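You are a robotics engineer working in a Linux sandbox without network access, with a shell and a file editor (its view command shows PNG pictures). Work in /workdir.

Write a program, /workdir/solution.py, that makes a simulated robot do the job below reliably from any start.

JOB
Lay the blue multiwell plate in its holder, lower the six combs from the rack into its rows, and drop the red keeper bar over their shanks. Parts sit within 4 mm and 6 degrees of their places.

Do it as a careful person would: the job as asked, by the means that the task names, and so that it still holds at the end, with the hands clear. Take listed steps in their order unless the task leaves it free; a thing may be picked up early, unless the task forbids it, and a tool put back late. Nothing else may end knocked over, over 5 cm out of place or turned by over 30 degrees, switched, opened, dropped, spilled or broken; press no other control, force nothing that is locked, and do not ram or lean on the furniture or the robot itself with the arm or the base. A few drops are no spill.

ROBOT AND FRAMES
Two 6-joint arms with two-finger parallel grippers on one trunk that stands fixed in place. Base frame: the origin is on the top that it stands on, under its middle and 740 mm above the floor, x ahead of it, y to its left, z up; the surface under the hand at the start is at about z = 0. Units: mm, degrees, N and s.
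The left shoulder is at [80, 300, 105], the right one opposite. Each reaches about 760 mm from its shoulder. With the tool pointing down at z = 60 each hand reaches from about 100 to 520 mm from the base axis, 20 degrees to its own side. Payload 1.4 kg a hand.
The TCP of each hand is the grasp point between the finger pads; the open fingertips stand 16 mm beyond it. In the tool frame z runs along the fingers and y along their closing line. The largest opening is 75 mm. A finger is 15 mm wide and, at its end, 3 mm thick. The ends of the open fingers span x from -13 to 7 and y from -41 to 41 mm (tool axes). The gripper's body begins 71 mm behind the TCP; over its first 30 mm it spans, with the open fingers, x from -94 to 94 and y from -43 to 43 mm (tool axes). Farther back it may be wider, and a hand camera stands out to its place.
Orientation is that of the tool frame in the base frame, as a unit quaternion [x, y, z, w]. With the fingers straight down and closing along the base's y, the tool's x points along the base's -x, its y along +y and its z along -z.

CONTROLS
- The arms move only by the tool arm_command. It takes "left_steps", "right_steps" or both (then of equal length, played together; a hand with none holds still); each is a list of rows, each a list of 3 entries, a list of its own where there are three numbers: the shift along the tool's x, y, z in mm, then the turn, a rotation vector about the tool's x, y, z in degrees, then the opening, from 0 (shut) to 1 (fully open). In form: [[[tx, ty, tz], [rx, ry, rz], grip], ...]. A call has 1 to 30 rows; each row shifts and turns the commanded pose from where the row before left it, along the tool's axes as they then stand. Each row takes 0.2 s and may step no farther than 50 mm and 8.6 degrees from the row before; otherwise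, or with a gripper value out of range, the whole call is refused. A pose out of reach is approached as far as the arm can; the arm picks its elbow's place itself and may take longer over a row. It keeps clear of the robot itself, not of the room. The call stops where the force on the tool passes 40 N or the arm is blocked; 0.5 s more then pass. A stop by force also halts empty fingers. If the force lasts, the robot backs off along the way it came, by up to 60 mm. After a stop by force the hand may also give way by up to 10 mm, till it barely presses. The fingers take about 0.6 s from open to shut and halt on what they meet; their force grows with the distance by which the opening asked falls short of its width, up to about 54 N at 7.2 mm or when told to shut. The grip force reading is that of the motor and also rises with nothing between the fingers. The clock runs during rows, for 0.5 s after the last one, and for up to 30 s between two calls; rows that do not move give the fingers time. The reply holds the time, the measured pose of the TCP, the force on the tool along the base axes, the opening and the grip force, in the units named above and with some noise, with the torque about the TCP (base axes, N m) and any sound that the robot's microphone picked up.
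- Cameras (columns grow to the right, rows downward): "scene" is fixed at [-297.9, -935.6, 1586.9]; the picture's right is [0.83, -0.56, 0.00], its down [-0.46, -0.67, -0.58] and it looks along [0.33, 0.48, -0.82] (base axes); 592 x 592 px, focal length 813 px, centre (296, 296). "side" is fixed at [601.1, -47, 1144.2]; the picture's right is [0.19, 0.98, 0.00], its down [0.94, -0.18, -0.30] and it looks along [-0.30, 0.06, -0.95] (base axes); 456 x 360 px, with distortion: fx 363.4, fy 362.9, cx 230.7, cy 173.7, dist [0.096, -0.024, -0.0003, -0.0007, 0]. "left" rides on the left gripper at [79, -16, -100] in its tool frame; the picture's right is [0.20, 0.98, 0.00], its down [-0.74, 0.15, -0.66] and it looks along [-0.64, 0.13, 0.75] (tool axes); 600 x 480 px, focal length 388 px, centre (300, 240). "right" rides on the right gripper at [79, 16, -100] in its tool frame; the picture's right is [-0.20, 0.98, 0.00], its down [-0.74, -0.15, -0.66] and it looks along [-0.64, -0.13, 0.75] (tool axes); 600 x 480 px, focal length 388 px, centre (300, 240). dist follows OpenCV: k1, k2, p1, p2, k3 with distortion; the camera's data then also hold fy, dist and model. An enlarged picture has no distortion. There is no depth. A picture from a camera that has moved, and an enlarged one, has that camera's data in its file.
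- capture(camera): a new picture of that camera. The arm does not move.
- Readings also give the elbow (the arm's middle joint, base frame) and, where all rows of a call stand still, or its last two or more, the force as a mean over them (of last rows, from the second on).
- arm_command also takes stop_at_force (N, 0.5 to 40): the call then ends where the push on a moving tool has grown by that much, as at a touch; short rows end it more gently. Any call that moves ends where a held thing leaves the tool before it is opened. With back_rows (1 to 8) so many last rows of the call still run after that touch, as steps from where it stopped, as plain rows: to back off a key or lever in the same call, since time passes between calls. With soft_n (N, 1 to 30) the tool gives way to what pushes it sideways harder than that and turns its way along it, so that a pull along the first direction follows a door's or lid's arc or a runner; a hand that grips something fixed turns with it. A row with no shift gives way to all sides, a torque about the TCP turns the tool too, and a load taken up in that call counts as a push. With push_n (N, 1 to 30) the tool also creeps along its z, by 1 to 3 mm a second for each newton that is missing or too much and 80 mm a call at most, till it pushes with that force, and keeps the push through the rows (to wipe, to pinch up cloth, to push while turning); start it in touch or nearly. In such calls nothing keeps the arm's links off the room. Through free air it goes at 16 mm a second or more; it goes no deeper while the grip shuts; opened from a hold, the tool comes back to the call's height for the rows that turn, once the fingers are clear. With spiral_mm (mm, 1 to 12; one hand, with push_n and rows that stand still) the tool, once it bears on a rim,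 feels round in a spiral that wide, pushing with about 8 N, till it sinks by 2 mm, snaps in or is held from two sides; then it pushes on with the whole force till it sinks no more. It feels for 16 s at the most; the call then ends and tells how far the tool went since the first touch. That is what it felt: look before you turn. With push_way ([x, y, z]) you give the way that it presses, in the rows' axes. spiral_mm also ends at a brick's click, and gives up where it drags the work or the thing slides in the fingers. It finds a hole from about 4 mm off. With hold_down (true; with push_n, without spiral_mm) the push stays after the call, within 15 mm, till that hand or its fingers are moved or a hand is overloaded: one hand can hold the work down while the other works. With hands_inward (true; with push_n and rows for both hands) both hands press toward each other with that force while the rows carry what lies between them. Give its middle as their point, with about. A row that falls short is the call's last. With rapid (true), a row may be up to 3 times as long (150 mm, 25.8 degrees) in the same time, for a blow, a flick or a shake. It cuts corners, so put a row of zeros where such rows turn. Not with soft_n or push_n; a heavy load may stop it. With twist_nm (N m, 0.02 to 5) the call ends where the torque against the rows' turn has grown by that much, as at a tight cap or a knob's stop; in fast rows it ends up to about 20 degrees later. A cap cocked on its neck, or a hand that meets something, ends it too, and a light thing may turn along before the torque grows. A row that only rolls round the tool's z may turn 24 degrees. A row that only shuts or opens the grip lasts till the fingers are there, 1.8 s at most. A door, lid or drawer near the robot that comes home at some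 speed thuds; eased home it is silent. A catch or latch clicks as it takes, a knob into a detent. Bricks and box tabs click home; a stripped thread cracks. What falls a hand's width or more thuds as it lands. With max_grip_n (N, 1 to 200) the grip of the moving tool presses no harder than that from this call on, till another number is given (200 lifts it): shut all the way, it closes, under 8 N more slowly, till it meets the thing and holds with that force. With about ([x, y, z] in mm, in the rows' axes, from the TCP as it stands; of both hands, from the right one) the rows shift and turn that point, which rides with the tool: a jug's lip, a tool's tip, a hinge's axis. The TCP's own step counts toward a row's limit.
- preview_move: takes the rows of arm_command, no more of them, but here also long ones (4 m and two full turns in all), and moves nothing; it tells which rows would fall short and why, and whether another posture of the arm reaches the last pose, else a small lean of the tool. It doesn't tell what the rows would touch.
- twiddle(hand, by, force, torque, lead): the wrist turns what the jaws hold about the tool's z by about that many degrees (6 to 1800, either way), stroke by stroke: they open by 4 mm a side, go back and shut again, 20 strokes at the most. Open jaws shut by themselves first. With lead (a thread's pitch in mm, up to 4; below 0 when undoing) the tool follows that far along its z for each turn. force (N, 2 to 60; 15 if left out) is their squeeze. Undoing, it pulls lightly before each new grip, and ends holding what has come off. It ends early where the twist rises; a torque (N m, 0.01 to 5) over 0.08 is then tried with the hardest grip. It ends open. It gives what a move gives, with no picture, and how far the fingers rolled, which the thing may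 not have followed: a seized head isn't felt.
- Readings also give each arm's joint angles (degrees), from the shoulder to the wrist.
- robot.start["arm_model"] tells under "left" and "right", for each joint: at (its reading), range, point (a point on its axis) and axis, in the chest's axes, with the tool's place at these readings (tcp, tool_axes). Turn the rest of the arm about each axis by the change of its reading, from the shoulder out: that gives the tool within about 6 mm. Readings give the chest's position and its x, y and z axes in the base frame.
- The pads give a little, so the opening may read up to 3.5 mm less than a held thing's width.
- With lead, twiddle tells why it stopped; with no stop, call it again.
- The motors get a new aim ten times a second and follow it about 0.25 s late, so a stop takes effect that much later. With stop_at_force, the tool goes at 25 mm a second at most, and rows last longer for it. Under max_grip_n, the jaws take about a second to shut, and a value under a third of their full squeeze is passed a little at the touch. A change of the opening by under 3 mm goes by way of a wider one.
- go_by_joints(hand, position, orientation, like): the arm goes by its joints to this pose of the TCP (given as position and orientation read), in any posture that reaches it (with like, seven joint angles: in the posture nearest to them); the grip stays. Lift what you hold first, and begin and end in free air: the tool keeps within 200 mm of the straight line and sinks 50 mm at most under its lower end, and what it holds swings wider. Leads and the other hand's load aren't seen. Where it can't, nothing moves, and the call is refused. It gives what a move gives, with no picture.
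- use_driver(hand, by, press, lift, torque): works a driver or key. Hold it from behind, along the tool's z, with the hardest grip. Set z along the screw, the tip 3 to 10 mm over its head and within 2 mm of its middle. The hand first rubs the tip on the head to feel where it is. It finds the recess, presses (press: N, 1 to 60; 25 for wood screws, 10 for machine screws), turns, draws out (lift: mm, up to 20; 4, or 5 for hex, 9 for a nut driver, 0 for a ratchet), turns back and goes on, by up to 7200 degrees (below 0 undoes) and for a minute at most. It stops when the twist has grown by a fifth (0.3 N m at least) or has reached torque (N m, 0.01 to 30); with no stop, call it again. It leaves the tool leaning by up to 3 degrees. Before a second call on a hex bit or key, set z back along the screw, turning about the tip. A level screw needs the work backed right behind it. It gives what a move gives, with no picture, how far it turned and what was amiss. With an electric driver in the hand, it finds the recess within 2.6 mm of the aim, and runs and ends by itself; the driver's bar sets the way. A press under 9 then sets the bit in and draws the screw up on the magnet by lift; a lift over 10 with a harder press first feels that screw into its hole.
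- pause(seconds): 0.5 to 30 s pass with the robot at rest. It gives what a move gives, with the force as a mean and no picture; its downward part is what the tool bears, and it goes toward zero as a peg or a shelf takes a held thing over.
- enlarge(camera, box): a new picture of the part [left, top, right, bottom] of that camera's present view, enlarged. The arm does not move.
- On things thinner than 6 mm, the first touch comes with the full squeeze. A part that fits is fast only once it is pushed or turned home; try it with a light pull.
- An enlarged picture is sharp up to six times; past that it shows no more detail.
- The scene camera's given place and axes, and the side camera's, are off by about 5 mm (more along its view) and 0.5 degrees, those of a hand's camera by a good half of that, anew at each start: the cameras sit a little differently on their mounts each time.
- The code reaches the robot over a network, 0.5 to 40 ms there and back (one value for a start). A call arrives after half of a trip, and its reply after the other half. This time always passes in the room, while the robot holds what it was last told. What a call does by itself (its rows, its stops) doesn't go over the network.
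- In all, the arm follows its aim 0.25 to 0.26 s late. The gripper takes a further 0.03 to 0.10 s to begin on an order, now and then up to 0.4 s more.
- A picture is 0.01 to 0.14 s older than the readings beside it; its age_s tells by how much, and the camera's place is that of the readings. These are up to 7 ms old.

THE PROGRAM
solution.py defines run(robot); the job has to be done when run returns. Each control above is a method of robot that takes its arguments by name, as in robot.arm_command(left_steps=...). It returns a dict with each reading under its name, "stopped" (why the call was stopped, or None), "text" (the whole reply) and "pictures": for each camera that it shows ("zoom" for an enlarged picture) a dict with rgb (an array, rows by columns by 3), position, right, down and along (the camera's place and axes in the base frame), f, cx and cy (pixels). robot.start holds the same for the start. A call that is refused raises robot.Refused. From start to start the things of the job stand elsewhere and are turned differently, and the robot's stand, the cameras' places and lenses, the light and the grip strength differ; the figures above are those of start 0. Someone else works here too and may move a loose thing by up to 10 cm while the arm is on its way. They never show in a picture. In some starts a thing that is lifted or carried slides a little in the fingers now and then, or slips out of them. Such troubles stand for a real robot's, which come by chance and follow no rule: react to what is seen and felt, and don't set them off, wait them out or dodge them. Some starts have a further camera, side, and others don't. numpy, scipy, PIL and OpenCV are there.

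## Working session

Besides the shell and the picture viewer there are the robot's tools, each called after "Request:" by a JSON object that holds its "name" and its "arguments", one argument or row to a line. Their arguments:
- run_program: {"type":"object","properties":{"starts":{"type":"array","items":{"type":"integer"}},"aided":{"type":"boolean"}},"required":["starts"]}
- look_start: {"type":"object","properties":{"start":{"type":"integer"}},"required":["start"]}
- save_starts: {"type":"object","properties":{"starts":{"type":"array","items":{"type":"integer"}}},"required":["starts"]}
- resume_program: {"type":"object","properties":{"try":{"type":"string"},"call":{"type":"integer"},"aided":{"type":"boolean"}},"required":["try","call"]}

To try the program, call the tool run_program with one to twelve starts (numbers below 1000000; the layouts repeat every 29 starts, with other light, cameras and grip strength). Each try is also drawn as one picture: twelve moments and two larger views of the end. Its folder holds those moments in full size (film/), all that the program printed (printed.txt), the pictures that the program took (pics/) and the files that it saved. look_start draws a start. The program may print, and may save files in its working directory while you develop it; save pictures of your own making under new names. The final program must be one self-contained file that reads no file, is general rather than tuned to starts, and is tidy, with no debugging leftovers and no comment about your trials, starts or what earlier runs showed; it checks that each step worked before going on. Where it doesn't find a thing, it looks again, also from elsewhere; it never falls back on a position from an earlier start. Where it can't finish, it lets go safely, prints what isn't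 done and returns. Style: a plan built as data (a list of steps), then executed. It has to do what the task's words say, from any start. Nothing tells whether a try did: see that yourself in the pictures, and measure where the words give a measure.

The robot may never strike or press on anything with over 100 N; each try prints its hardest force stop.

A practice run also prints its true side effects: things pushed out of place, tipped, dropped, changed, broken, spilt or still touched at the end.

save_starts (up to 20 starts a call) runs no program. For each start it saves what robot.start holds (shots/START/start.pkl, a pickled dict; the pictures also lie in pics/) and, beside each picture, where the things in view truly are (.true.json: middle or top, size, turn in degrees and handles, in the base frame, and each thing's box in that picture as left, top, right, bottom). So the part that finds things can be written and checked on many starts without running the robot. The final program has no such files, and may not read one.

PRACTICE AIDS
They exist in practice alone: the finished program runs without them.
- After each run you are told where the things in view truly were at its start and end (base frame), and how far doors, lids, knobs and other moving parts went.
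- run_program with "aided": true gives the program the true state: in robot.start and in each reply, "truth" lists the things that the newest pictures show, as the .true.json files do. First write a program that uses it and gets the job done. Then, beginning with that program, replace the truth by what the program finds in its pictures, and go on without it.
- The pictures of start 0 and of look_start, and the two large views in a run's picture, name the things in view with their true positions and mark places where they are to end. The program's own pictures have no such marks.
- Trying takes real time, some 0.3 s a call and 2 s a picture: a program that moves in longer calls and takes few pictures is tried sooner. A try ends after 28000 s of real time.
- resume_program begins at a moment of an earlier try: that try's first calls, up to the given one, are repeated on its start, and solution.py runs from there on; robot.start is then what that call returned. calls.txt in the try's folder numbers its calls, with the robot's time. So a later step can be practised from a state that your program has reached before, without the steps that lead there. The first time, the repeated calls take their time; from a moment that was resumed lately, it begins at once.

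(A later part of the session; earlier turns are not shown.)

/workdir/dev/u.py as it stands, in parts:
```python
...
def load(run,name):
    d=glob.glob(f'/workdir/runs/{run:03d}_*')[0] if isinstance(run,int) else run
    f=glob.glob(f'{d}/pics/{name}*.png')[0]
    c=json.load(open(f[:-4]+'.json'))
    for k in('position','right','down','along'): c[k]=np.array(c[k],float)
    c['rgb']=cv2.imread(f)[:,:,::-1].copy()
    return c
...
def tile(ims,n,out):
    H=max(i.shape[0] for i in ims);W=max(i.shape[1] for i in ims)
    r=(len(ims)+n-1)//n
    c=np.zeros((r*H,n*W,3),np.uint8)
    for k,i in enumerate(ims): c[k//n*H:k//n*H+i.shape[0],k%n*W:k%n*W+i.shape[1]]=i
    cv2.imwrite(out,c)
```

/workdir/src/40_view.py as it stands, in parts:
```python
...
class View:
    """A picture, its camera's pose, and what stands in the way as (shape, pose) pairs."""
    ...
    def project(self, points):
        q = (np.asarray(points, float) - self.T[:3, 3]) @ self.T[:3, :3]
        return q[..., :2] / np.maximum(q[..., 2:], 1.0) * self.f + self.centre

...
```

```bash
cd /workdir; cat src/40_view.py; cat dev/v.py; cat dev/base.py; cat dev/u.py
```

```text
# ---------------------------------------------------------------- pictures and fitting

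class View:
    """A picture, its camera's pose, and what stands in the way as (shape, pose) pairs."""

    def __init__(self, picture, blocks=()):
        self.T = np.eye(4)
        axes = np.array([picture[k] for k in ("right", "down", "along")], float).T
        self.T[:3, :3] = Rotation.from_matrix(axes).as_matrix()
        self.T[:3, 3] = picture["position"]
        self.f, self.centre = picture["f"], np.array([picture["cx"], picture["cy"]]) - 0.5
        self.rgb = np.asarray(picture["rgb"])
        if picture.get("dist") is not None:
            K = np.array([[self.f, 0, self.centre[0]], [0, picture.get("fy", self.f), self.centre[1]], [0, 0, 1]])
            self.rgb = cv2.undistort(self.rgb, K, np.array(picture["dist"], float), None,
                                     np.array([K[0], [0, self.f, self.centre[1]], K[2]]))
        self.size = np.array(self.rgb.shape[1::-1])
        self.blocks = list(blocks)
        self.slopes = {}

    def project(self, points):
        q = (np.asarray(points, float) - self.T[:3, 3]) @ self.T[:3, :3]
        return q[..., :2] / np.maximum(q[..., 2:], 1.0) * self.f + self.centre

    def on_plane(self, pixels, z):
        pixels = np.atleast_2d(pixels)
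        ray = np.c_[(pixels - self.centre) / self.f, np.ones(len(pixels))] @ self.T[:3, :3].T
        return self.T[:3, 3] + ray * (z - self.T[2, 3]) / np.minimum(ray[:, 2:], -1e-3)

    def channels(self):
        r, g, b = self.rgb.astype(np.float32).transpose(2, 0, 1)
        grey = (r + g + b) / 3
        light = np.log(grey + 20)
        return np.dstack([-light, 4 * (b - g) / (grey + 40), (r - g) / (grey + 40),
                          2 * np.log(r + 20), 5 * (g - b) / (grey + 40), 3 * light])

    def gradients(self, blur):
        """Per look, the size of a step along the columns and along the rows."""
        if blur not in self.slopes:
            soft = cv2.GaussianBlur(self.channels(), (0, 0), blur)
            gain = 2.5 * np.hypot(blur, 0.8)
            self.slopes[blur] = [np.ascontiguousarray(np.dstack([gain * g for g in np.gradient(soft[..., k])[::-1]]))
                                 for k in range(soft.shape[2])]
        return self.slopes[blur]

    def contrast(self, pixels, inward, look, blur):
        """How well an edge shows (0 to 1) at pixels (dots by trials by 2), for each dot's look and inward side."""
        out = np.zeros(pixels.shape[:2], np.float32)
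        for k in np.unique(look):
            pick = look == k
            g = cv2.remap(self.gradients(blur)[k], pixels[pick].astype(np.float32), None, cv2.INTER_LINEAR)
            n = inward[pick].reshape(pick.sum(), -1, 2)
            across = g[..., 0] * n[..., 0] + g[..., 1] * n[..., 1]
            aslant = np.abs(g[..., 0] * n[..., 1] - g[..., 1] * n[..., 0])
            value = np.maximum((np.abs(across) if k == ANY else across) - aslant, 0)
            out[pick] = value / (value + 0.3)
        return out

    def dots(self, shape, T, margin=3):
        """The shape's visible outline: points, tangents and inward sides in its own frame, and their looks."""
        eye = apply(inv(T), self.T[:3, 3])
        parts = [(*s.outline(eye), s.look) for s in shape if s.look is not None]
        p, d, inward = (np.vstack([part[k] for part in parts]) for k in range(3))
        look = np.concatenate([[part[3]] * len(part[0]) for part in parts]).astype(int)
        world = apply(T, p)
        pixels = self.project(world)
        keep = np.flatnonzero(((pixels >= margin) & (pixels < self.size - 1 - margin)).all(1)
                              & ((world - self.T[:3, 3]) @ self.T[:3, 2] > 20))
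        for other, place in [(shape, T)] + self.blocks:
            back = inv(place)
            keep = keep[~hidden(apply(back, world[keep]), apply(back, self.T[:3, 3]), other)]
        return p[keep], d[keep], inward[keep], look[keep]

    def normals(self, T, p, d, inward):
        """Pixels of the dots and their inward unit normals in the picture."""
        pixels = self.project(apply(T, p))
        t = self.project(apply(T, p + 0.5 * d)) - pixels
        n = t[:, ::-1] * (1, -1) / (norm(t, axis=1, keepdims=True) + 1e-9)
        side = ((self.project(apply(T, p + 0.5 * inward)) - pixels) * n).sum(1)
        return pixels, n * np.where(side < 0, -1, 1)[:, None]

    def match(self, shape, T, reach, blur):
        """For each visible dot, the likeliest edge within `reach` pixels across it."""
        p, d, inward, look = self.dots(shape, T)
        if not len(p):
            return p, np.zeros((0, 2)), np.zeros((0, 2)), np.zeros(0)
        pixels, n = self.normals(T, p, d, inward)
        step = blur / 2
        offsets = np.arange(-np.ceil(reach / step) - 1, np.ceil(reach / step) + 2) * step
        line = pixels[:, None] + offsets[None, :, None] * n[:, None]
        side = n[:, None, ::-1] * (1, -1) * 1.5
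        value = sum(self.contrast(line + k * side, n, look, blur) for k in (-1, 0, 1)) / 3
        before, at, after = value[:, :-2], value[:, 1:-1], value[:, 2:]
        peak = np.where((at > before) & (at >= after), at, 0)
        best = (peak * np.exp(-0.7 * (offsets[1:-1] / reach) ** 2)).argmax(1)
        before, at, after, peak = (a[np.arange(len(p)), best] for a in (before, at, after, peak))
        fine = np.clip(0.5 * (before - after) / np.minimum(before - 2 * at + after, -1e-6), -0.5, 0.5)
        return p, pixels + (offsets[1:-1][best] + fine * step)[:, None] * n, n, np.where(peak > 0.12, peak, 0)


class Fit:
    """A fitted pose, the share of its visible outline that lies on edges, and how well the pose is pinned down."""

    def __init__(self, T, share, count, spread):
        self.T, self.share, self.count, self.spread = T, share, count, spread


def refine(views, shape, T, slack=(10, 10, 10, 4, 4, 4), reaches=(10, 6, 4, 2.5, 2, 2), anchor=None):
    """Pull the shape's outline onto the edges in the views; `slack` is how far it may stray from the anchor."""
    anchor = T if anchor is None else anchor
    stiffness = np.diag(1.0 / np.array(slack, float) ** 2)
    for reach in reaches:
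        found = [(view, *view.match(shape, T, reach, 1.0 if reach < 7 else 2.0)) for view in views]
        for _ in range(4):
            rows, errors, weights = [], [], []
            for view, p, target, n, strength in found:
                world = apply(T, p)
                q = (world - view.T[:3, 3]) @ view.T[:3, :3]
                pull = np.c_[n, -(n * q[:, :2]).sum(1) / q[:, 2]] * view.f / q[:, 2:] @ view.T[:3, :3].T
                rows.append(np.c_[pull, np.radians(np.cross(world - T[:3, 3], pull))])
                errors.append(((target - view.project(world)) * n).sum(1))
                weights.append(strength)
            J, e, strength = np.vstack(rows), np.concatenate(errors), np.concatenate(weights)
            w = 0.3 * strength / (1 + (e / (0.4 * reach)) ** 2) ** 2
            H = J.T @ (J * w[:, None]) + stiffness
            T = moved(T, np.linalg.solve(H, J.T @ (w * e) + stiffness @ between(T, anchor)))
    good = (strength > 0.2) & (np.abs(e) < 1.2)
    return Fit(T, good.sum() / max(len(e), 1), int(good.sum()), np.sqrt(np.diag(inv(H))))


from u import *
import glob as _g
for _f in sorted(_g.glob('/workdir/src/[0-4]*.py')): exec(open(_f).read())
def draw(view,items,k=1,box=None,gamma=1):
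    im=view.rgb[:,:,::-1]
    im=(255*(im/255.)**gamma).astype(np.uint8)
    im=cv2.resize(im,None,fx=k,fy=k,interpolation=cv2.INTER_CUBIC)
    for shape,T in items:
        p,t,n,s=view.match(shape,T,2,1.0)
        if not len(p): continue
        px=view.project(apply(T,p)); e=np.abs(((t-px)*n).sum(1))
        for q,ok in zip(px,(s>.2)&(e<1.2)):
            cv2.circle(im,tuple(np.round(((q+.5)*k-.5)*8).astype(int)),8,(0,200,0) if ok else (255,0,255),-1,cv2.LINE_AA,3)
    if box: im=im[box[1]*k:box[3]*k,box[0]*k:box[2]*k]
    return im
def calib(maker,par,obs,iters=(3,2,2,1.5)):
    "obs: list of [view,T]; refines dims and poses"
    par=dict(par); ks=list(par)
    for reach in iters:
        shape=maker(**par); A=np.eye(len(ks))*.05; b=np.zeros(len(ks)); sh=[]
        alt=[maker(**{**par,k:par[k]+.02}) for k in ks]
        for o in obs:
            v,T=o; f=refine([v],shape,T,reaches=(reach,reach),slack=(30,30,30,9,9,9)); T=o[1]=f.T; sh.append(round(f.share,2))
            p,t,n,s=v.match(shape,T,reach,1.0)
            px=v.project(apply(T,p)); e=((t-px)*n).sum(1); w=s/(1+(e/(.4*reach))**2)**2
            J=[]
            for a in alt:
                eye=apply(inv(T),v.T[:3,3]); q=np.vstack([z.outline(eye)[0] for z in a if z.look is not None])
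                from scipy.spatial import cKDTree
                dd,i=cKDTree(q).query(p); q=np.where(dd[:,None]<.2,q[i],p)
                J.append(((v.project(apply(T,q))-px)*n).sum(1)/.02)
            J=np.array(J).T
            Jp=np.array([((v.project(apply(moved(T,np.eye(6)[i]*.01),p))-px)*n).sum(1)/.01 for i in range(6)]).T
            Hpp=Jp.T@(Jp*w[:,None])+np.eye(6)*1e-3; Hpd=Jp.T@(J*w[:,None])
            A+=J.T@(J*w[:,None])-Hpd.T@inv(Hpp)@Hpd; b+=J.T@(w*e)-Hpd.T@inv(Hpp)@(Jp.T@(w*e))
        d=np.linalg.solve(A,b)
        for k,x in zip(ks,d): par[k]+=float(np.clip(x,-1,1))
        print({k:round(v,2) for k,v in par.items()},sh)
    print('sd',dict(zip(ks,np.sqrt(np.diag(inv(A))).round(2).tolist())))
    return par
def search(v,shape,T,span=60,yaws=np.arange(-6,7,2),dzs=(-10,-5,0,5,10)):
    best=(-1,None)
    g=np.stack(np.meshgrid(*[np.arange(-span,span+1,3)]*2),-1).reshape(-1,2)
    for yaw in yaws:
      for dz in dzs:
        U=moved(T,np.array([0,0,dz,0,0,yaw]))
        p,d,i,l=v.dots(shape,U); px,n=v.normals(U,p,d,i)
        s=v.contrast(px[:,None]+g[None],n,l,2.0).sum(0)
        k=s.argmax()
        if s[k]>best[0]:
            W=v.T@pose(rotvec=np.degrees([-g[k,1]/v.f,g[k,0]/v.f,0]))@inv(v.T)
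            best=(s[k],W@U)
    return best[1]
def toolT(r,h):
    T=np.eye(4); T[:3,:3]=Rotation.from_quat(r[h+'_orientation']).as_matrix(); T[:3,3]=r[h+'_position']; return T
def bundle(views,par,prior=1e-3,pw=.02):
    ks=list(par)
    def f(x):
        v=dict(zip(ks,x[:len(ks)])); out=[]
        for i,(vw,T,pts) in enumerate(views):
            s=x[len(ks)+6*i:][:6]
            P=np.array([eval(e,dict(v)) for e,_ in pts],float)
            out+=[(vw.project(apply(moved(T,s),P))-np.array([q for _,q in pts])).ravel(),s*pw]
        return np.concatenate(out+[(x[:len(ks)]-np.array(list(par.values())))*prior])
    r=least_squares(f,np.r_[list(par.values()),np.zeros(6*len(views))],loss='soft_l1')
    print({k:round(float(v),1) for k,v in zip(ks,r.x)},np.abs(r.fun).max())
    return [moved(T,r.x[len(ks)+6*i:][:6]) for i,(vw,T,pts) in enumerate(views)]
import numpy as np, cv2, pickle
from scipy.spatial.transform import Rotation as Rot
DOWN=np.diag([-1.,1,-1])
def Rz(a): return Rot.from_euler('z',a,degrees=True).as_matrix()
def Ry(a): return Rot.from_euler('y',a,degrees=True).as_matrix()
def Rx(a): return Rot.from_euler('x',a,degrees=True).as_matrix()
class Dev:
    def __init__(s,robot):
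        s.r=robot; s.last=robot.start; s.cmd={}; s.grip={'left':1.,'right':1.}; s.log=[]
        for h in('left','right'): s.cmd[h]=s.pose(h)
    def pose(s,h): return np.array(s.last[h+'_position'],float),Rot.from_quat(s.last[h+'_orientation']).as_matrix()
    def rows(s,h,p,R,g=None,step=40,ang=8,n=None):
        p0,R0=s.cmd[h]; p=np.array(p,float)
        if g is not None: s.grip[h]=g
        rv=Rot.from_matrix(R0.T@R).as_rotvec(degrees=True)
        n=n or max(1,int(np.ceil(max(np.linalg.norm(p-p0)/step,np.linalg.norm(rv)/ang))))
        out=[];Rc=R0
        for i in range(n):
            out.append([(Rc.T@(p-p0)/n).tolist(),(rv/n).tolist(),s.grip[h]])
            Rc=Rc@Rot.from_rotvec(rv/n,degrees=True).as_matrix()
        s.cmd[h]=(p,R)
        return out
    def go(s,h,p,R,g=None,step=40,ang=8,hold=0,**k):
        rows=s.rows(h,p,R,g,step,ang)+[[[0,0,0],[0,0,0],s.grip[h]]]*hold
        for i in range(0,len(rows),30):
            s.last=s.r.arm_command(**{h+'_steps':rows[i:i+30]},**k)
        q,Q=s.pose(h)
        print(h,'cmd',np.round(p,1),'err',np.round(q-p,1),np.round(Rot.from_matrix(Q@R.T).as_rotvec(degrees=True),1),'F',s.last[h+'_ft_force'],'gap',s.last[h+'_finger_gap'],s.last[h+'_finger_force'],'J',s.last[h+'_joint angles'],s.last['stopped'],list(s.last['pictures']))
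        s.log.append(s.last)
        return s.last
    def cap(s,c):
        r=s.r.capture(camera=c); s.log.append(r); return r
    def zoom(s,c,box):
        r=s.r.enlarge(camera=c,box=[int(b) for b in box]); s.log.append(r); return r
    def save(s): pickle.dump(s.log,open('log.pkl','wb'))
def proj(c,P):
    d=np.asarray(P,float)-c['position']; z=d@c['along']
    return np.stack([d@c['right']/z*c['f']+c['cx'],d@c['down']/z*c['f']+c['cy']],-1)
class Kin:
    def __init__(s,start,h):
        m=start['arm_model'][h]; k=[0,1,3,4,5,6]
        c=np.array(start['chest position'],float)
        s.at=np.array(m['at'])[k]; s.rng=np.array(m['range'])[k]
        s.pt=np.array(m['point'])[k]+c; ax=np.array(m['axis'])[k]; s.ax=ax/np.linalg.norm(ax,axis=1)[:,None]
        s.tcp=np.array(m['tcp'])+c; s.R=Rot.from_matrix(np.array(m['tool_axes']).T).as_matrix()
    def fk(s,q,full=False):
        R=np.eye(3);t=np.zeros(3);P=[];A=[]
        for a,p,d in zip(s.ax,s.pt,np.radians(q-s.at)):
            P.append(R@p+t);A.append(R@a)
            r=cv2.Rodrigues(a*d)[0]
            t=t+R@(p-r@p);R=R@r
        if full: return R@s.tcp+t,R@s.R,np.array(P),np.array(A)
        return R@s.tcp+t,R@s.R
    def ik(s,p,R,q=None):
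        q=s.at.copy() if q is None else np.array(q,float)
        for it in range(60):
            x,X,P,A=s.fk(q,True)
            e=np.r_[p-x,200*cv2.Rodrigues(R@X.T)[0].ravel()]
            if np.linalg.norm(e)<.05: break
            J=np.vstack([np.cross(A,x-P).T,200*A.T])
            dq=np.degrees(np.linalg.solve(J.T@J+25*np.eye(6),J.T@e))
            q=q+dq*min(1,20/np.abs(dq).max())
        m=np.minimum(q-s.rng[:,0],s.rng[:,1]-q).min()
        return q,(m if np.linalg.norm(e)<1 else -99)
def tool(az,tilt,roll=0): return Rz(az)@Ry(-tilt)@DOWN@Rz(roll)
import sys,json,os,glob; sys.path.insert(0,'/workdir/dev')
from base import *
np.set_printoptions(suppress=True,precision=2,linewidth=170)
def load(run,name):
    d=glob.glob(f'/workdir/runs/{run:03d}_*')[0] if isinstance(run,int) else run
    f=glob.glob(f'{d}/pics/{name}*.png')[0]
    c=json.load(open(f[:-4]+'.json'))
    for k in('position','right','down','along'): c[k]=np.array(c[k],float)
    c['rgb']=cv2.imread(f)[:,:,::-1].copy()
    return c
def ray(c,u,v):
    return c['along']+c['right']*(u-c['cx'])/c['f']+c['down']*(v-c['cy'])/c['f']
def onz(c,u,v,z):
    r=ray(c,u,v); return c['position']+r*(z-c['position'][2])/r[2]
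def crop(c,box,k=4,grid=10,gamma=1):
    x0,y0,x1,y1=box
    im=cv2.resize(c['rgb'][y0:y1,x0:x1,::-1],None,fx=k,fy=k,interpolation=cv2.INTER_CUBIC)
    im=(255*(im/255.)**gamma).astype(np.uint8)
    for x in range((x0//grid+1)*grid,x1,grid):
        X=int((x-x0)*k); cv2.line(im,(X,0),(X,6),(0,255,255)); 
        if x%(2*grid)==0: cv2.putText(im,str(x),(X-12,18),0,.4,(0,255,255))
        for y in range((y0//grid+1)*grid,y1,grid): cv2.circle(im,(X,int((y-y0)*k)),1,(0,200,255),-1)
    for y in range((y0//grid+1)*grid,y1,grid):
        if y%(2*grid)==0: cv2.putText(im,str(y),(2,int((y-y0)*k)+4),0,.4,(0,255,255))
    return im
def tile(ims,n,out):
    H=max(i.shape[0] for i in ims);W=max(i.shape[1] for i in ims)
    r=(len(ims)+n-1)//n
    c=np.zeros((r*H,n*W,3),np.uint8)
    for k,i in enumerate(ims): c[k//n*H:k//n*H+i.shape[0],k%n*W:k%n*W+i.shape[1]]=i
    cv2.imwrite(out,c)
```

```bash
cd /workdir; for i in 1 4 5 6; do echo "#### c$i"; cat dev/c$i.py; done; cat dev/tile.py; ls shots/1 shots/1/pics; cat shots/1/pics/*scene.true.json | head -120; ls runs/00*/pics
```

```text
#### c1
from v import *
def plate(hx=115,hy=101,t=3,r=12,ri=8.3,H=19,px=28.4,py=30.4):
    pts=[]
    for sx,sy,a0 in((1,1,0),(-1,1,90),(-1,-1,180),(1,-1,270)):
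        for a in np.radians(a0+np.arange(0,91,22.5)):
            pts+=[(sx*(hx-r)+r*np.cos(a),sy*(hy-r)+r*np.sin(a),z) for z in (0,t)]
    return [Solid(pts,BLUE)]+[hole((px*i,py*j,H),ri,BLUE) for i in range(-3,4) for j in np.arange(-2.5,3)]
sh=plate()
T0=level(405,-284,34,-77)
ims=[];obs=[]
def search(v,shape,T,span=60,yaws=np.arange(-6,7,2),dzs=(-10,-5,0,5,10)):
    best=(-1,None)
    g=np.stack(np.meshgrid(*[np.arange(-span,span+1,3)]*2),-1).reshape(-1,2)
    for yaw in yaws:
      for dz in dzs:
        U=moved(T,np.array([0,0,dz,0,0,yaw]))
        p,d,i,l=v.dots(shape,U); px,n=v.normals(U,p,d,i)
        s=v.contrast(px[:,None]+g[None],n,l,2.0).sum(0)
        k=s.argmax()
        if s[k]>best[0]:
            dep=(U[:3,3]-v.T[:3,3])@v.T[:3,2]
            W=v.T@pose(rotvec=np.degrees([-g[k,1]/v.f,g[k,0]/v.f,0]))@inv(v.T)
            best=(s[k],W@U)
    return best[1]
for run,n in((3,'014'),(4,'013'),(4,'015'),(4,'022'),(4,'036'),(4,'039'),(4,'000_right')):
    v=View(load(run,n)); T=search(v,sh,T0); f=refine([v],sh,T); f=refine([v],sh,f.T)
    print(n,between(T0,f.T),f.share,f.count,f.spread)
    obs.append([v,f.T])
par=calib(plate,dict(hx=115,hy=101,t=3,r=12,ri=8.3,H=19,py=30.4),obs[:6])
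sh=plate(**par)
for v,T in obs: print(between(T0,T))

#### c4
from v import *
def fingers(gap,a0=6.3,b0=-5.1,t0=2.8,a1=6.4,b1=-25.6,t1=7.3,a2=8.1,b2=-47,t2=22.4,z1=-10,z2=-50,u1=5,u2=12,g1=0,g2=0):
    out=[]
    for s in(-1,1):
        sec=[[(x,s*(gap/2+y),z) for x,y in((a,g),(b,g),(a,t),(b,u))] for z,a,b,t,u,g in((16,a0,b0,t0,t0,0),(z1,a1,b1,t1,u1,g1),(z2,a2,b2,t2,u2,g2))]
        out+=[Solid(sec[0]+sec[1],DARK,joined=(z1,),spacing=2),Solid(sec[1]+sec[2],DARK,joined=(z1,z2),spacing=3)]
    return out
sh=fingers(75)
for h in('left','right'):
    out=[]
    for s in sorted(int(d) for d in os.listdir('shots') if os.path.exists(f'shots/{d}/start.pkl')):
        st=pickle.load(open(f'shots/{s}/start.pkl','rb')); v=View(st['pictures'][h]); T=toolT(st,h); v.T=inv(T)@v.T
        f=refine([v],sh,np.eye(4),slack=(4,4,4,.4,.4,.4),reaches=(16,12,8,5,3,2,2))
        out.append(np.r_[between(np.eye(4),f.T),f.share,v.T[:3,3]])
    out=np.array(out); print(h); print(out[:8]); print(np.median(out,0),out.std(0))
#### c5
from v import *
def comb(hy=12,a=108.3,b=105,c=92.5,bx=44.7,by=10,bt=113,r=7.7,rt=4.3,ch=140,top=146,p=28.45,d=98.7,rs=2.2,tr=3.5,th=14,t1=2.5,br=6.7,b0=27,s1=88.2,s2=64.4,ts=3):
    out=[Solid(box(-99,99,-hy,hy,c,b),DARK,capped=True),Solid(box(-99,99,-hy,hy,b,a),ANY),Solid(box(-bx,bx,-by,by,a,bt),CREAM),
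      Solid(circle(0,0,bt,r)+circle(0,0,ch,r)+circle(0,0,top,rt),ANY,spacing=3),Rim(circle(0,0,top,rt,10),ANY)]
    for i in range(-3,4):
        out+=[hole((i*p,s*(hy+.4),d),rs,DARK,(0,s,0),8) for s in(-1,1)]
        out+=[Solid(circle(i*p,0,0,1.5,12)+circle(i*p,0,t1,tr,12)+circle(i*p,0,th,tr,12),ANY,joined=(th,),spacing=4),Solid(circle(i*p,0,b0,br,12)+circle(i*p,0,85,br,12),ANY,joined=(b0,85),spacing=10)]
    out+=[Rim(circle(x,0,a+.5,ts,8),ANY) for x in(-s1,-s2,s1,s2)]
    return out
Ts=pickle.load(open('dev/combT.pkl','rb'))
sh=comb()
obs=[[View(load(r,n)),T] for (r,n),T in zip(((5,'024'),(5,'027'),(5,'030'),(5,'032'),(5,'038'),(4,'043')),Ts)]
obs+=[[View(load(5,'033')),Ts[3]],[View(load(5,'037')),Ts[4]]]
R=[level(x,y,81,-9)@pose(rotvec=(-t,0,0))@pose((0,0,-73)) for x,y,t in((365,203,2),(371,244,2),(377,283,0),(384,327,2),(390,369,2),(396,411,2))]
for run,n,k in((5,'013',0),(5,'013',1),(5,'015',1),(4,'008',1),(4,'008',2),(4,'007',3),(4,'004',4),(4,'010',2)):
    v=View(load(run,n)); T=search(v,sh[:5],R[k],span=40,yaws=(0,2,4),dzs=(-8,-4,0,4)); T=refine([v],sh[:5],T).T; obs.append([v,T])
par=calib(comb,dict(hy=12,a=108.3,b=105,c=92.5,bx=44.7,by=10,bt=113,r=7.7,rt=4.3,ch=140,top=146,p=28.45,rs=2.2,tr=3.5,br=6.7,s1=88.2,s2=64.4,ts=3,d=98.7),obs,(4,3,3,2,2,2))
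sh=comb(**par)
tile([draw(v,[(sh,T)])[:480] for v,T in [obs[i] for i in(0,2,4,8,11,13)]],3,'v/a.png')
#### c6
from v import *
def holder(X=114.8,Y=128.4,hb=10.5,L=49,wt=7.6,wb=11.9,S=104,t=8,BX=115,BY=126,H=72,hv=3,Sg=0.,bt=3,PX=85,PY=116,pr=6,RY=104):
    out=[Solid(box(-BX,BX,-BY,BY,-H-bt,-H),BRIGHT,spacing=10)]
    for sy in(-1,1):
        out.append(Solid(box(-X,X,sy*RY,sy*Y,-t,0),ANY,spacing=10))
        for sx in(-1,1):
            sec=((0,0),(wb,0),(wb,hv),(wt,hb),(0,hb))
            out.append(Solid([(sx*x,sy*(Y-w),z) for x in(X-L,X) for w,z in sec],DARK,spacing=3))
            out.append(Solid([(sx*(X-w),sy*y,z) for y in(S,Y-wb-Sg) for w,z in sec],DARK,spacing=3))
            out.append(Solid(circle(sx*PX,sy*PY,-H,pr)+circle(sx*PX,sy*PY,-t,pr),ANY,joined=(-t,),spacing=10))
    return out
T0=level(322,-23,75,0)
sh=holder()
obs=[]
for run,n in((3,'012'),(4,'024'),(4,'026'),(4,'029'),(4,'032'),(5,'006'),(5,'008'),(5,'023'),(5,'029'),(5,'026'),(5,'040')):
    v=View(load(run,n)); T=search(v,sh,T0,span=45,yaws=(-3,-1,1,3),dzs=(-8,-4,0,4,8)); f=refine([v],sh,T); f=refine([v],sh,f.T); obs.append([v,f.T]); print(n,between(T0,f.T),round(f.share,2))
par=calib(holder,dict(Y=128.4,hb=10.5,L=49,wt=7.6,wb=11.9,S=104,t=8,BX=115,BY=126,H=72,hv=3,bt=3,PX=85,PY=116,pr=6,RY=104),obs,(8,6,5,4,4,3,3,2,2,2))
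sh=holder(**par)
for v,T in obs: print(between(T0,T))
tile([draw(v,[(sh,T)])[:480] for v,T in [obs[i] for i in(0,2,3,4,6,8)]],3,'v/a.png')
def bar(hy=16,H=14,p=30.4,r=9.5):
    return [Solid(box(-93,93,-hy,hy,0,H),RED)]+[hole((p*i,0,H),r,RED) for i in np.arange(-2.5,3)]
sh=bar(); T0=level(449,-497,0,-75); obs=[]
for run,n in((3,'015'),(4,'019'),(4,'020')):
    v=View(load(run,n)); T=search(v,sh,T0); f=refine([v],sh,T); f=refine([v],sh,f.T); obs.append([v,f.T]); print(n,between(T0,f.T),round(f.share,2))
calib(bar,dict(hy=16,H=14,p=30.4,r=9.5),obs)
import sys,cv2,numpy as np
out=sys.argv[1]; n=int(sys.argv[2]); fs=sys.argv[3:]
ims=[cv2.imread(f) for f in fs]
H=max(i.shape[0] for i in ims);W=max(i.shape[1] for i in ims)
r=(len(ims)+n-1)//n
c=np.zeros((r*H,n*W,3),np.uint8)
for k,i in enumerate(ims):
    i=i.copy(); cv2.putText(i,fs[k].split('/')[-1][:-4],(4,16),0,.55,(0,255,255),1)
    c[k//n*H:k//n*H+i.shape[0],k%n*W:k%n*W+i.shape[1]]=i
cv2.imwrite(out,c)
shots/1:
pics
start.pkl

shots/1/pics:
000_left.json
000_left.png
000_left.true.json
000_right.json
000_right.png
000_right.true.json
000_scene.json
000_scene.png
000_scene.true.json
000_side.json
000_side.png
000_side.true.json
{"time_s": 0.0, "things": [{"name": "blue multiwell plate", "centre": [405.0, -284.0, 44.0], "size": [230.0, 202.0, 19.0], "yaw": -77.0, "tilt": 0, "foot_top_z": [34.0, 53.0], "box": [337, 332, 482, 468]}, {"name": "slim pipette comb", "centre": [365.0, 203.0, 81.0], "size": [198.0, 24.0, 146.0], "yaw": -9.0, "tilt": 2, "foot_top_z": [8.0, 154.0], "handles": [[365.0, 205.0, 136.0]], "box": [195, 199, 284, 263]}, {"name": "slim pipette comb", "centre": [371.0, 244.0, 81.0], "size": [198.0, 24.0, 146.0], "yaw": -9.0, "tilt": 2, "foot_top_z": [8.0, 154.0], "handles": [[371.0, 246.0, 136.0]], "box": [188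, 190, 276, 243]}, {"name": "slim pipette comb", "centre": [377.0, 283.0, 81.0], "size": [198.0, 24.0, 146.0], "yaw": -9.0, "tilt": 0, "foot_top_z": [8.0, 154.0], "handles": [[377.0, 283.0, 136.0]], "box": [182, 179, 268, 231]}, {"name": "slim pipette comb", "centre": [384.0, 327.0, 81.0], "size": [198.0, 24.0, 146.0], "yaw": -9.0, "tilt": 2, "foot_top_z": [8.0, 154.0], "handles": [[384.0, 329.0, 136.0]], "box": [175, 167, 226, 219]}, {"name": "slim pipette comb", "centre": [390.0, 369.0, 81.0], "size": [198.0, 24.0, 146.0], "yaw": -9.0, "tilt": 2, "foot_top_z": [8.0, 154.0], "handles": [[390.0, 371.0, 136.0]], "box": [169, 156, 228, 208]}, {"name": "slim pipette comb", "centre": [396.0, 411.0, 81.0], "size": [198.0, 24.0, 146.0], "yaw": -9.0, "tilt": 2, "foot_top_z": [8.0, 154.0], "handles": [[397.0, 412.0, 136.0]], "box": [163, 145, 241, 197]}, {"name": "keeper bar", "centre": [449.0, -497.0, 7.0], "size": [32.0, 186.0, 14.0], "yaw": -165.0, "tilt": 0, "foot_top_z": [0.0, 14.0], "box": [448, 435, 556, 518]}, {"name": "rest block", "centre": [405.0, -284.0, 17.0], "size": [140.0, 120.0, 34.0], "yaw": -77.0, "tilt": 0, "foot_top_z": [0.0, 34.0], "box": [351, 353, 448, 441]}, {"name": "six-row rack", "centre": [380.0, 305.0, 23.0], "size": [216.0, 256.0, 46.0], "yaw": -9.0, "tilt": 0, "foot_top_z": [0.0, 46.0], "box": [166, 185, 291, 276]}, {"name": "tube case", "centre": [638.0, -447.0, 43.0], "size": [250.0, 140.0, 85.0], "yaw": -89.0, "tilt": 0, "foot_top_z": [0.0, 85.0], "box": [474, 312, 592, 471]}, {"name": "leaflet", "centre": [630.0, -83.0, 142.0], "size": [420.0, 155.0, 283.0], "yaw": -89.0, "tilt": 0, "foot_top_z": [0.0, 283.0], "box": [329, 118, 545, 355]}, {"name": "plate case", "centre": [638.0, 403.0, 43.0], "size": [250.0, 140.0, 85.0], "yaw": -91.0, "tilt":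 0, "foot_top_z": [0.0, 85.0], "box": [267, 113, 343, 199]}]}runs/002_start1/pics:
000_left.json
000_left.png
000_right.json
000_right.png
000_scene.json
000_scene.png
000_side.json
000_side.png

runs/003_start1/pics:
000_left.json
000_left.png
000_right.json
000_right.png
000_scene.json
000_scene.png
000_side.json
000_side.png
006_scene.json
006_scene.png
007_zoom.json
007_zoom.png
008_zoom.json
008_zoom.png
009_zoom.json
009_zoom.png
010_zoom.json
010_zoom.png
011_zoom.json
011_zoom.png
012_zoom.json
012_zoom.png
013_zoom.json
013_zoom.png
014_zoom.json
014_zoom.png
015_zoom.json
015_zoom.png
016_side.json
016_side.png

runs/004_start1/pics:
000_left.json
000_left.png
000_right.json
000_right.png
000_scene.json
000_scene.png
000_side.json
000_side.png
004_left.json
004_left.png
007_left.json
007_left.png
008_zoom.json
008_zoom.png
010_left.json
010_left.png
013_right.json
013_right.png
015_right.json
015_right.png
016_zoom.json
016_zoom.png
019_right.json
019_right.png
020_zoom.json
020_zoom.png
022_right.json
022_right.png
024_right.json
024_right.png
026_right.json
026_right.png
029_right.json
029_right.png
030_zoom.json
030_zoom.png
032_right.json
032_right.png
036_right.json
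036_right.png
037_zoom.json
037_zoom.png
039_right.json
039_right.png
040_scene.json
040_scene.png
041_zoom.json
041_zoom.png
042_zoom.json
042_zoom.png
043_zoom.json
043_zoom.png

runs/005_start1/pics:
000_left.json
000_left.png
000_right.json
000_right.png
000_scene.json
000_scene.png
000_side.json
000_side.png
006_right.json
006_right.png
008_left.json
008_left.png
010_left.json
010_left.png
013_left.json
013_left.png
015_left.json
015_left.png
018_left.json
018_left.png
022_left.json
022_left.png
023_right.json
023_right.png
024_zoom.json
024_zoom.png
026_right.json
026_right.png
027_zoom.json
027_zoom.png
029_right.json
029_right.png
030_zoom.json
030_zoom.png
032_right.json
032_right.png
033_zoom.json
033_zoom.png
037_right.json
037_right.png
038_zoom.json
038_zoom.png
039_scene.json
039_scene.png
040_zoom.json
040_zoom.png

runs/006_start1/pics:
023_left.json
023_left.png
```

View /workdir/start0/pics/000_scene.png

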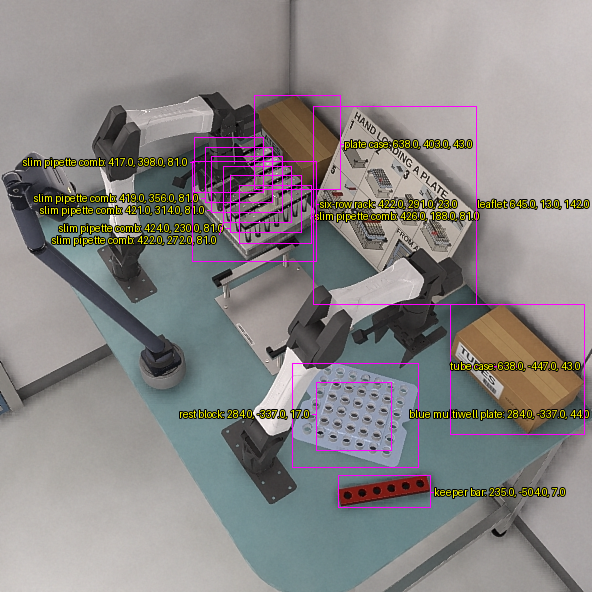

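```bash
cd /workdir; python dev/tile.py v/a.png 3 runs/005_start1/pics/{006_right,013_left,018_left,022_left,029_right,037_right}.png
```

```text
(no output)
```

View /workdir/v/a.png

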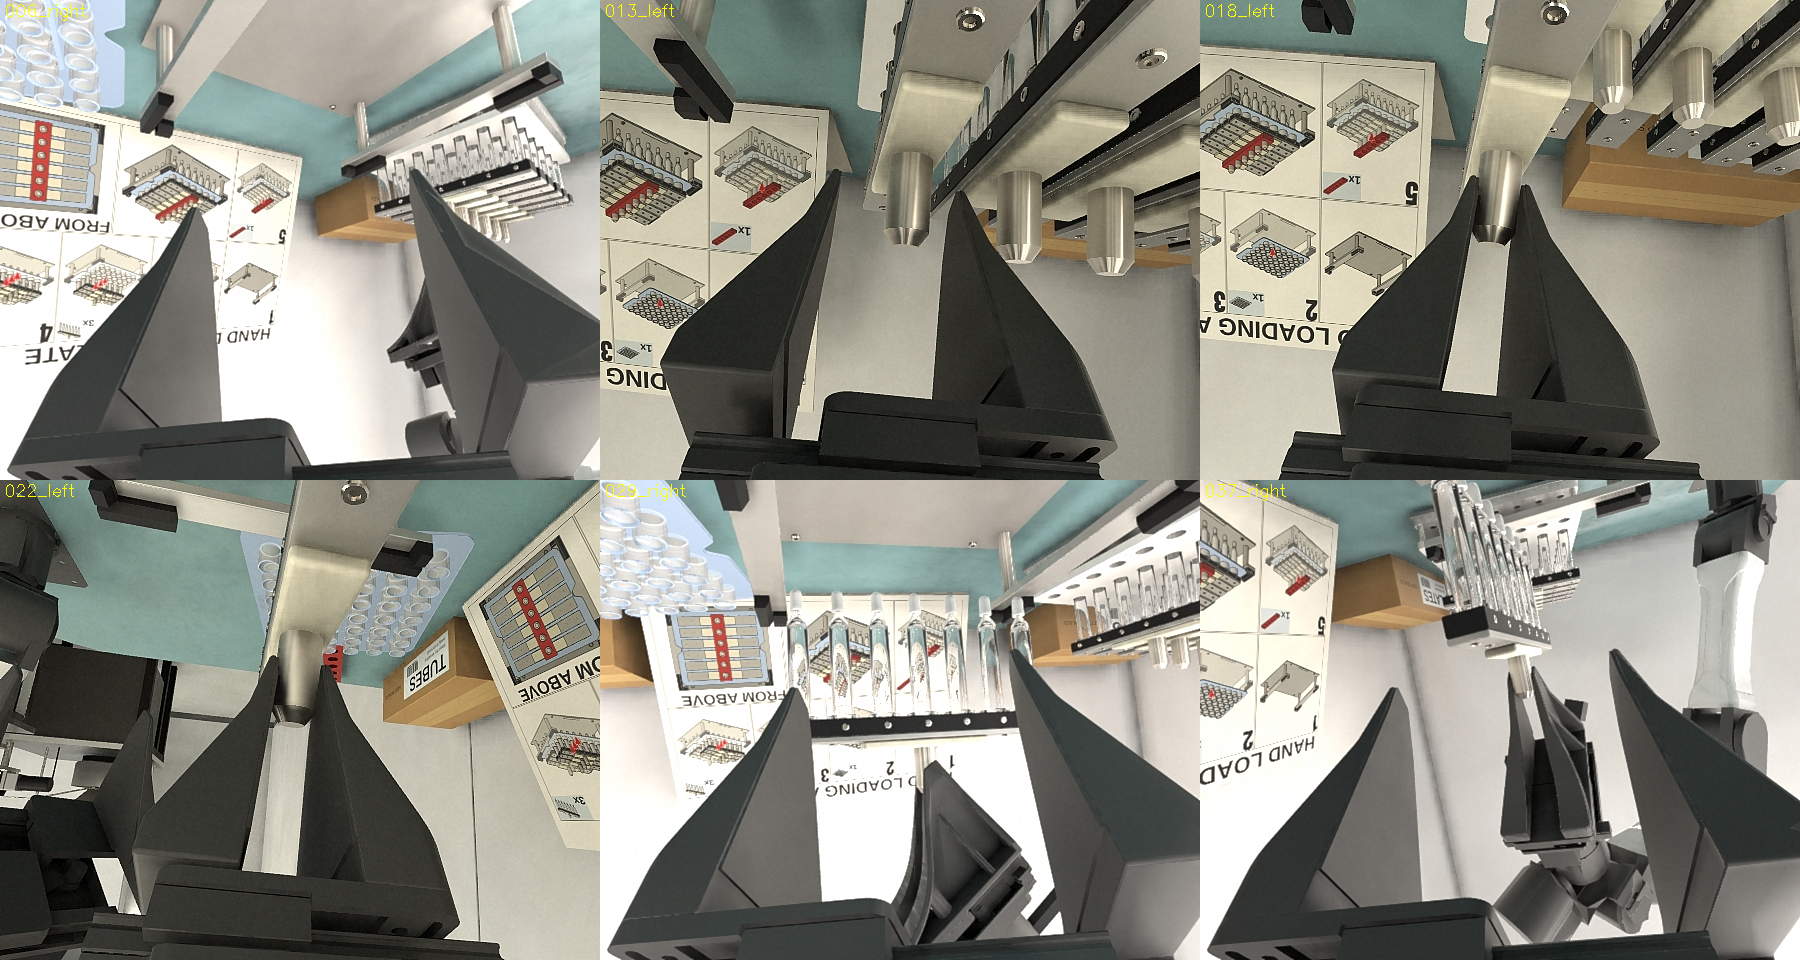

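```bash
cd /workdir; python dev/tile.py v/a.png 3 runs/003_start1/pics/{013_zoom,012_zoom}.png runs/004_start1/pics/{043_zoom,007_left}.png runs/005_start1/pics/{010_left,040_zoom}.png; cat runs/005_start1/calls.txt | cut -c1-200 | head -50; cat runs/005_start1/printed.txt | cut -c1-260
```

```text
1 1.0 s arm_command
2 2.9 s arm_command
3 4.1 s arm_command
4 6.0 s arm_command
5 6.0 s capture
6 8.0 s arm_command
7 8.0 s capture
8 9.8 s arm_command
9 9.8 s capture
10 12.1 s arm_command
11 12.2 s capture
12 14.3 s arm_command
13 14.3 s capture
14 17.3 s arm_command
15 17.3 s capture
16 18.3 s arm_command
17 22.3 s arm_command
18 22.4 s capture
19 22.4 s capture
20 22.4 s enlarge
21 23.6 s arm_command
22 23.6 s capture
23 23.6 s enlarge
24 25.0 s arm_command
25 25.0 s capture
26 25.1 s enlarge
27 26.2 s arm_command
28 26.2 s capture
29 26.3 s enlarge
30 27.7 s arm_command
31 29.3 s arm_command
32 29.3 s capture
33 29.4 s enlarge
34 29.4 s capture
35 29.4 s enlarge
left cmd [383.2 222.6 150. ] err [ 0.2  1.2 -1.4] [-0.1  0.6  0.1] F [4.5, -0.9, 1.6] gap 75.0 0.1 J [11.9, 21.3, 0.0, 73.5, 82.9, 90.4, 11.9] None []
left cmd [383.2 222.6 215. ] err [ 0.7  0.  -2.6] [ 0.1  0.7 -0.3] F [0.9, 0.3, -1.5] gap 75.0 0.0 J [13.6, 11.7, 0.0, 70.6, 81.8, 93.7, 12.8] None []
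right cmd [ 390 -290  200] err [-0.5  0.1 -1.3] [-0.1  0.3  0.3] F [2.6, -0.4, 1.1] gap 75.0 0.0 J [1.9, 6.2, 0.0, 81.0, 73.1, 90.6, 1.4] None []
right cmd [ 200 -155  225] err [ 3.5  1.2 -0.6] [-0.1  0.1  0.1] F [1.1, -0.1, 1.9] gap 75.0 0.1 J [44.7, -34.6, 0.0, 110.2, 66.6, 88.5, -1.9] None []
left cmd [200 105 225] err [2.  0.8 4. ] [-0.1  0.4 -0.3] F [-0.1, 0.2, -0.1] gap 75.0 0.0 J [56.1, -27.0, 0.0, 105.9, 63.6, 95.1, 7.1] None []
left cmd [360 208 190] err [-3.7 -4.3 -1.1] [ 0.3  0.2 -0.5] F [-1.8, 1.0, -2.3] gap 40.9 0.0 J [20.6, -11.9, 0.0, 104.6, 53.4, 97.5, 10.6] None []
left cmd [360 208 139] err [-0.9 -1.1  0.2] [ 0.2  0.1 -0.1] F [0.5, -1.5, 0.9] gap 40.9 0.1 J [19.8, -12.8, 0.0, 116.7, 41.9, 97.3, 10.3] None []
left cmd [360 208 139] err [-0.9 -1.2  0.2] [ 0.1  0.1 -0.2] F [0.0, -0.6, -0.2] gap 15.2 52.2 J [19.8, -12.8, 0.0, 116.7, 41.9, 97.3, 10.3] None []
left cmd [360 208 215] err [-5.9  0.9 -9.3] [ 0.8  2.4 -0.1] F [-0.1, 0.6, -3.0] gap 15.2 52.1 J [19.6, -10.0, 0.0, 98.3, 59.8, 97.1, 10.2] None []
left cmd [360 208 250] err [-4.7  1.1 -9.6] [ 0.8  2.3 -0.1] F [-2.3, 0.3, -5.1] gap 15.2 51.8 J [19.5, -7.3, 0.0, 87.8, 67.5, 97.0, 10.1] None []
left cmd [320 -25 240] err [-1.7  6.3 -9.5] [2.1 1.1 0.9] F [-4.7, 2.7, -7.0] gap 15.2 51.6 J [45.7, 20.3, 0.0, 58.0, 76.5, 68.3, -36.3] None []
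right cmd [ 200 -155  150] err [1.3 1.7 6.5] [-1.   0.7  0.1] F [0.4, -0.9, 1.8] gap 75.0 0.0 J [44.9, -57.0, 0.0, 141.0, 42.2, 88.2, -1.4] None []
right cmd [170 -90 190] err [ 2.  -0.3  3.8] [-1.   1.   0.3] F [1.3, -1.1, -1.8] gap 75.0 0.1 J [78.8, -26.1, 0.0, 114.3, 63.8, 124.9, 46.3] None []
right cmd [220 -70 230] err [-2.6  1.7  4.4] [-1.3  1.2  0.3] F [-0.9, 1.8, 1.7] gap 75.0 0.0 J [76.6, -28.7, 0.0, 116.5, 45.9, 134.5, 33.0] None []
right cmd [ 200 -155  230] err [0.9 3.3 9.9] [-0.9  0.5 -0.3] F [-1.5, 1.1, -2.1] gap 75.0 0.0 J [46.2, -53.0, 0.0, 123.8, 50.2, 89.6, -0.5] None []
right cmd [ 320 -220  230] err [-28.   17.1   5.1] [-1.8  1.  -9.1] F [-2.0, 1.6, -2.9] gap 75.0 0.0 J [-6.4, -11.5, 0.0, 100.0, 87.6, 29.9, -84.5] None []
```

View /workdir/v/a.png

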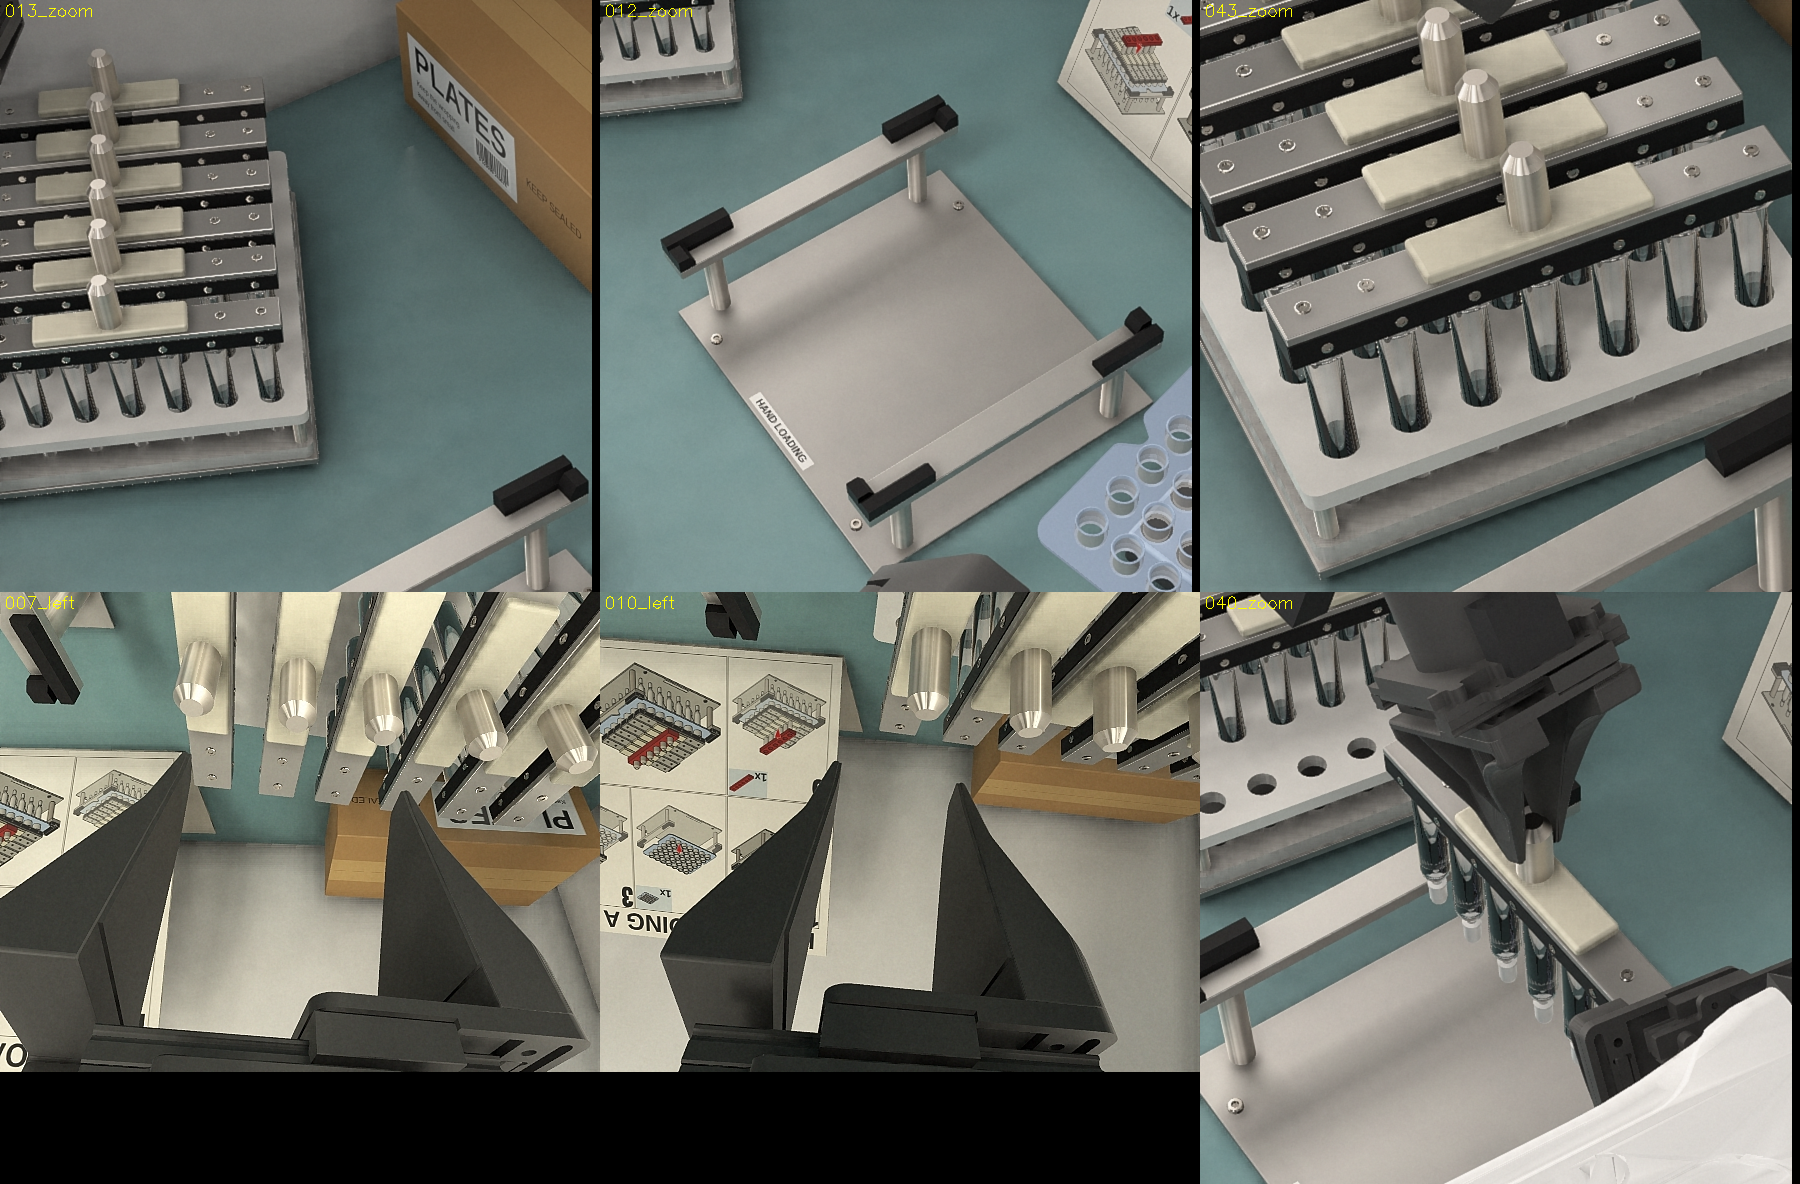

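```bash
cd /workdir; cat > dev/t.py <<'E'
from v import *
ims=[]
for s in sorted(int(d) for d in os.listdir('shots')):
    st=pickle.load(open(f'shots/{s}/start.pkl','rb')); v=View(st['pictures']['scene'])
    c=v.project(np.array([330,-60,60.])); r=560*v.f/norm(v.T[:3,3]-[330,-60,60])
    M=np.array([[150/r,0,150-c[0]*150/r],[0,150/r,150-c[1]*150/r]])
    im=cv2.warpAffine(v.rgb[:,:,::-1],M,(300,300),flags=cv2.INTER_AREA); cv2.putText(im,str(s),(4,16),0,.6,(0,255,255),2); ims.append(im)
    print(s,v.T[:3,3].round(),round(v.f),v.size,round(norm(v.T[:3,3]-[330,-60,60])/v.f,2))
tile(ims,6,'v/a.png')
E
python dev/t.py
```

```text
0 [-298. -936. 1587.] 813 [592 592] 2.3
1 [ -42. -592.  989.] 577 [592 592] 1.96
2 [ -48. -618.  910.] 529 [592 592] 2.05
3 [ -47. -793.  836.] 556 [592 592] 2.04
4 [  82. -594.  970.] 605 [592 592] 1.79
5 [ 576. -719.  798.] 558 [592 592] 1.83
6 [-149. -868. 1261.] 668 [592 592] 2.28
7 [-203. -749.  737.] 585 [592 592] 1.89
8 [-89.  -3. 628.] 288 [592 592] 2.46
10 [-456. -853. 1079.] 748 [592 592] 2.02
11 [-223. -703.  696.] 535 [592 592] 1.98
12 [ 368. -691.  995.] 470 [592 592] 2.4
13 [ 294. -762.  883.] 488 [592 592] 2.22
15 [   6. -548.  931.] 496 [592 592] 2.12
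16 [ 544. -897.  771.] 573 [592 592] 1.95
17 [-342. -601.  850.] 534 [592 592] 2.19
18 [-258. -691.  837.] 565 [592 592] 2.06
19 [-78.  -2. 643.] 252 [592 592] 2.83
```

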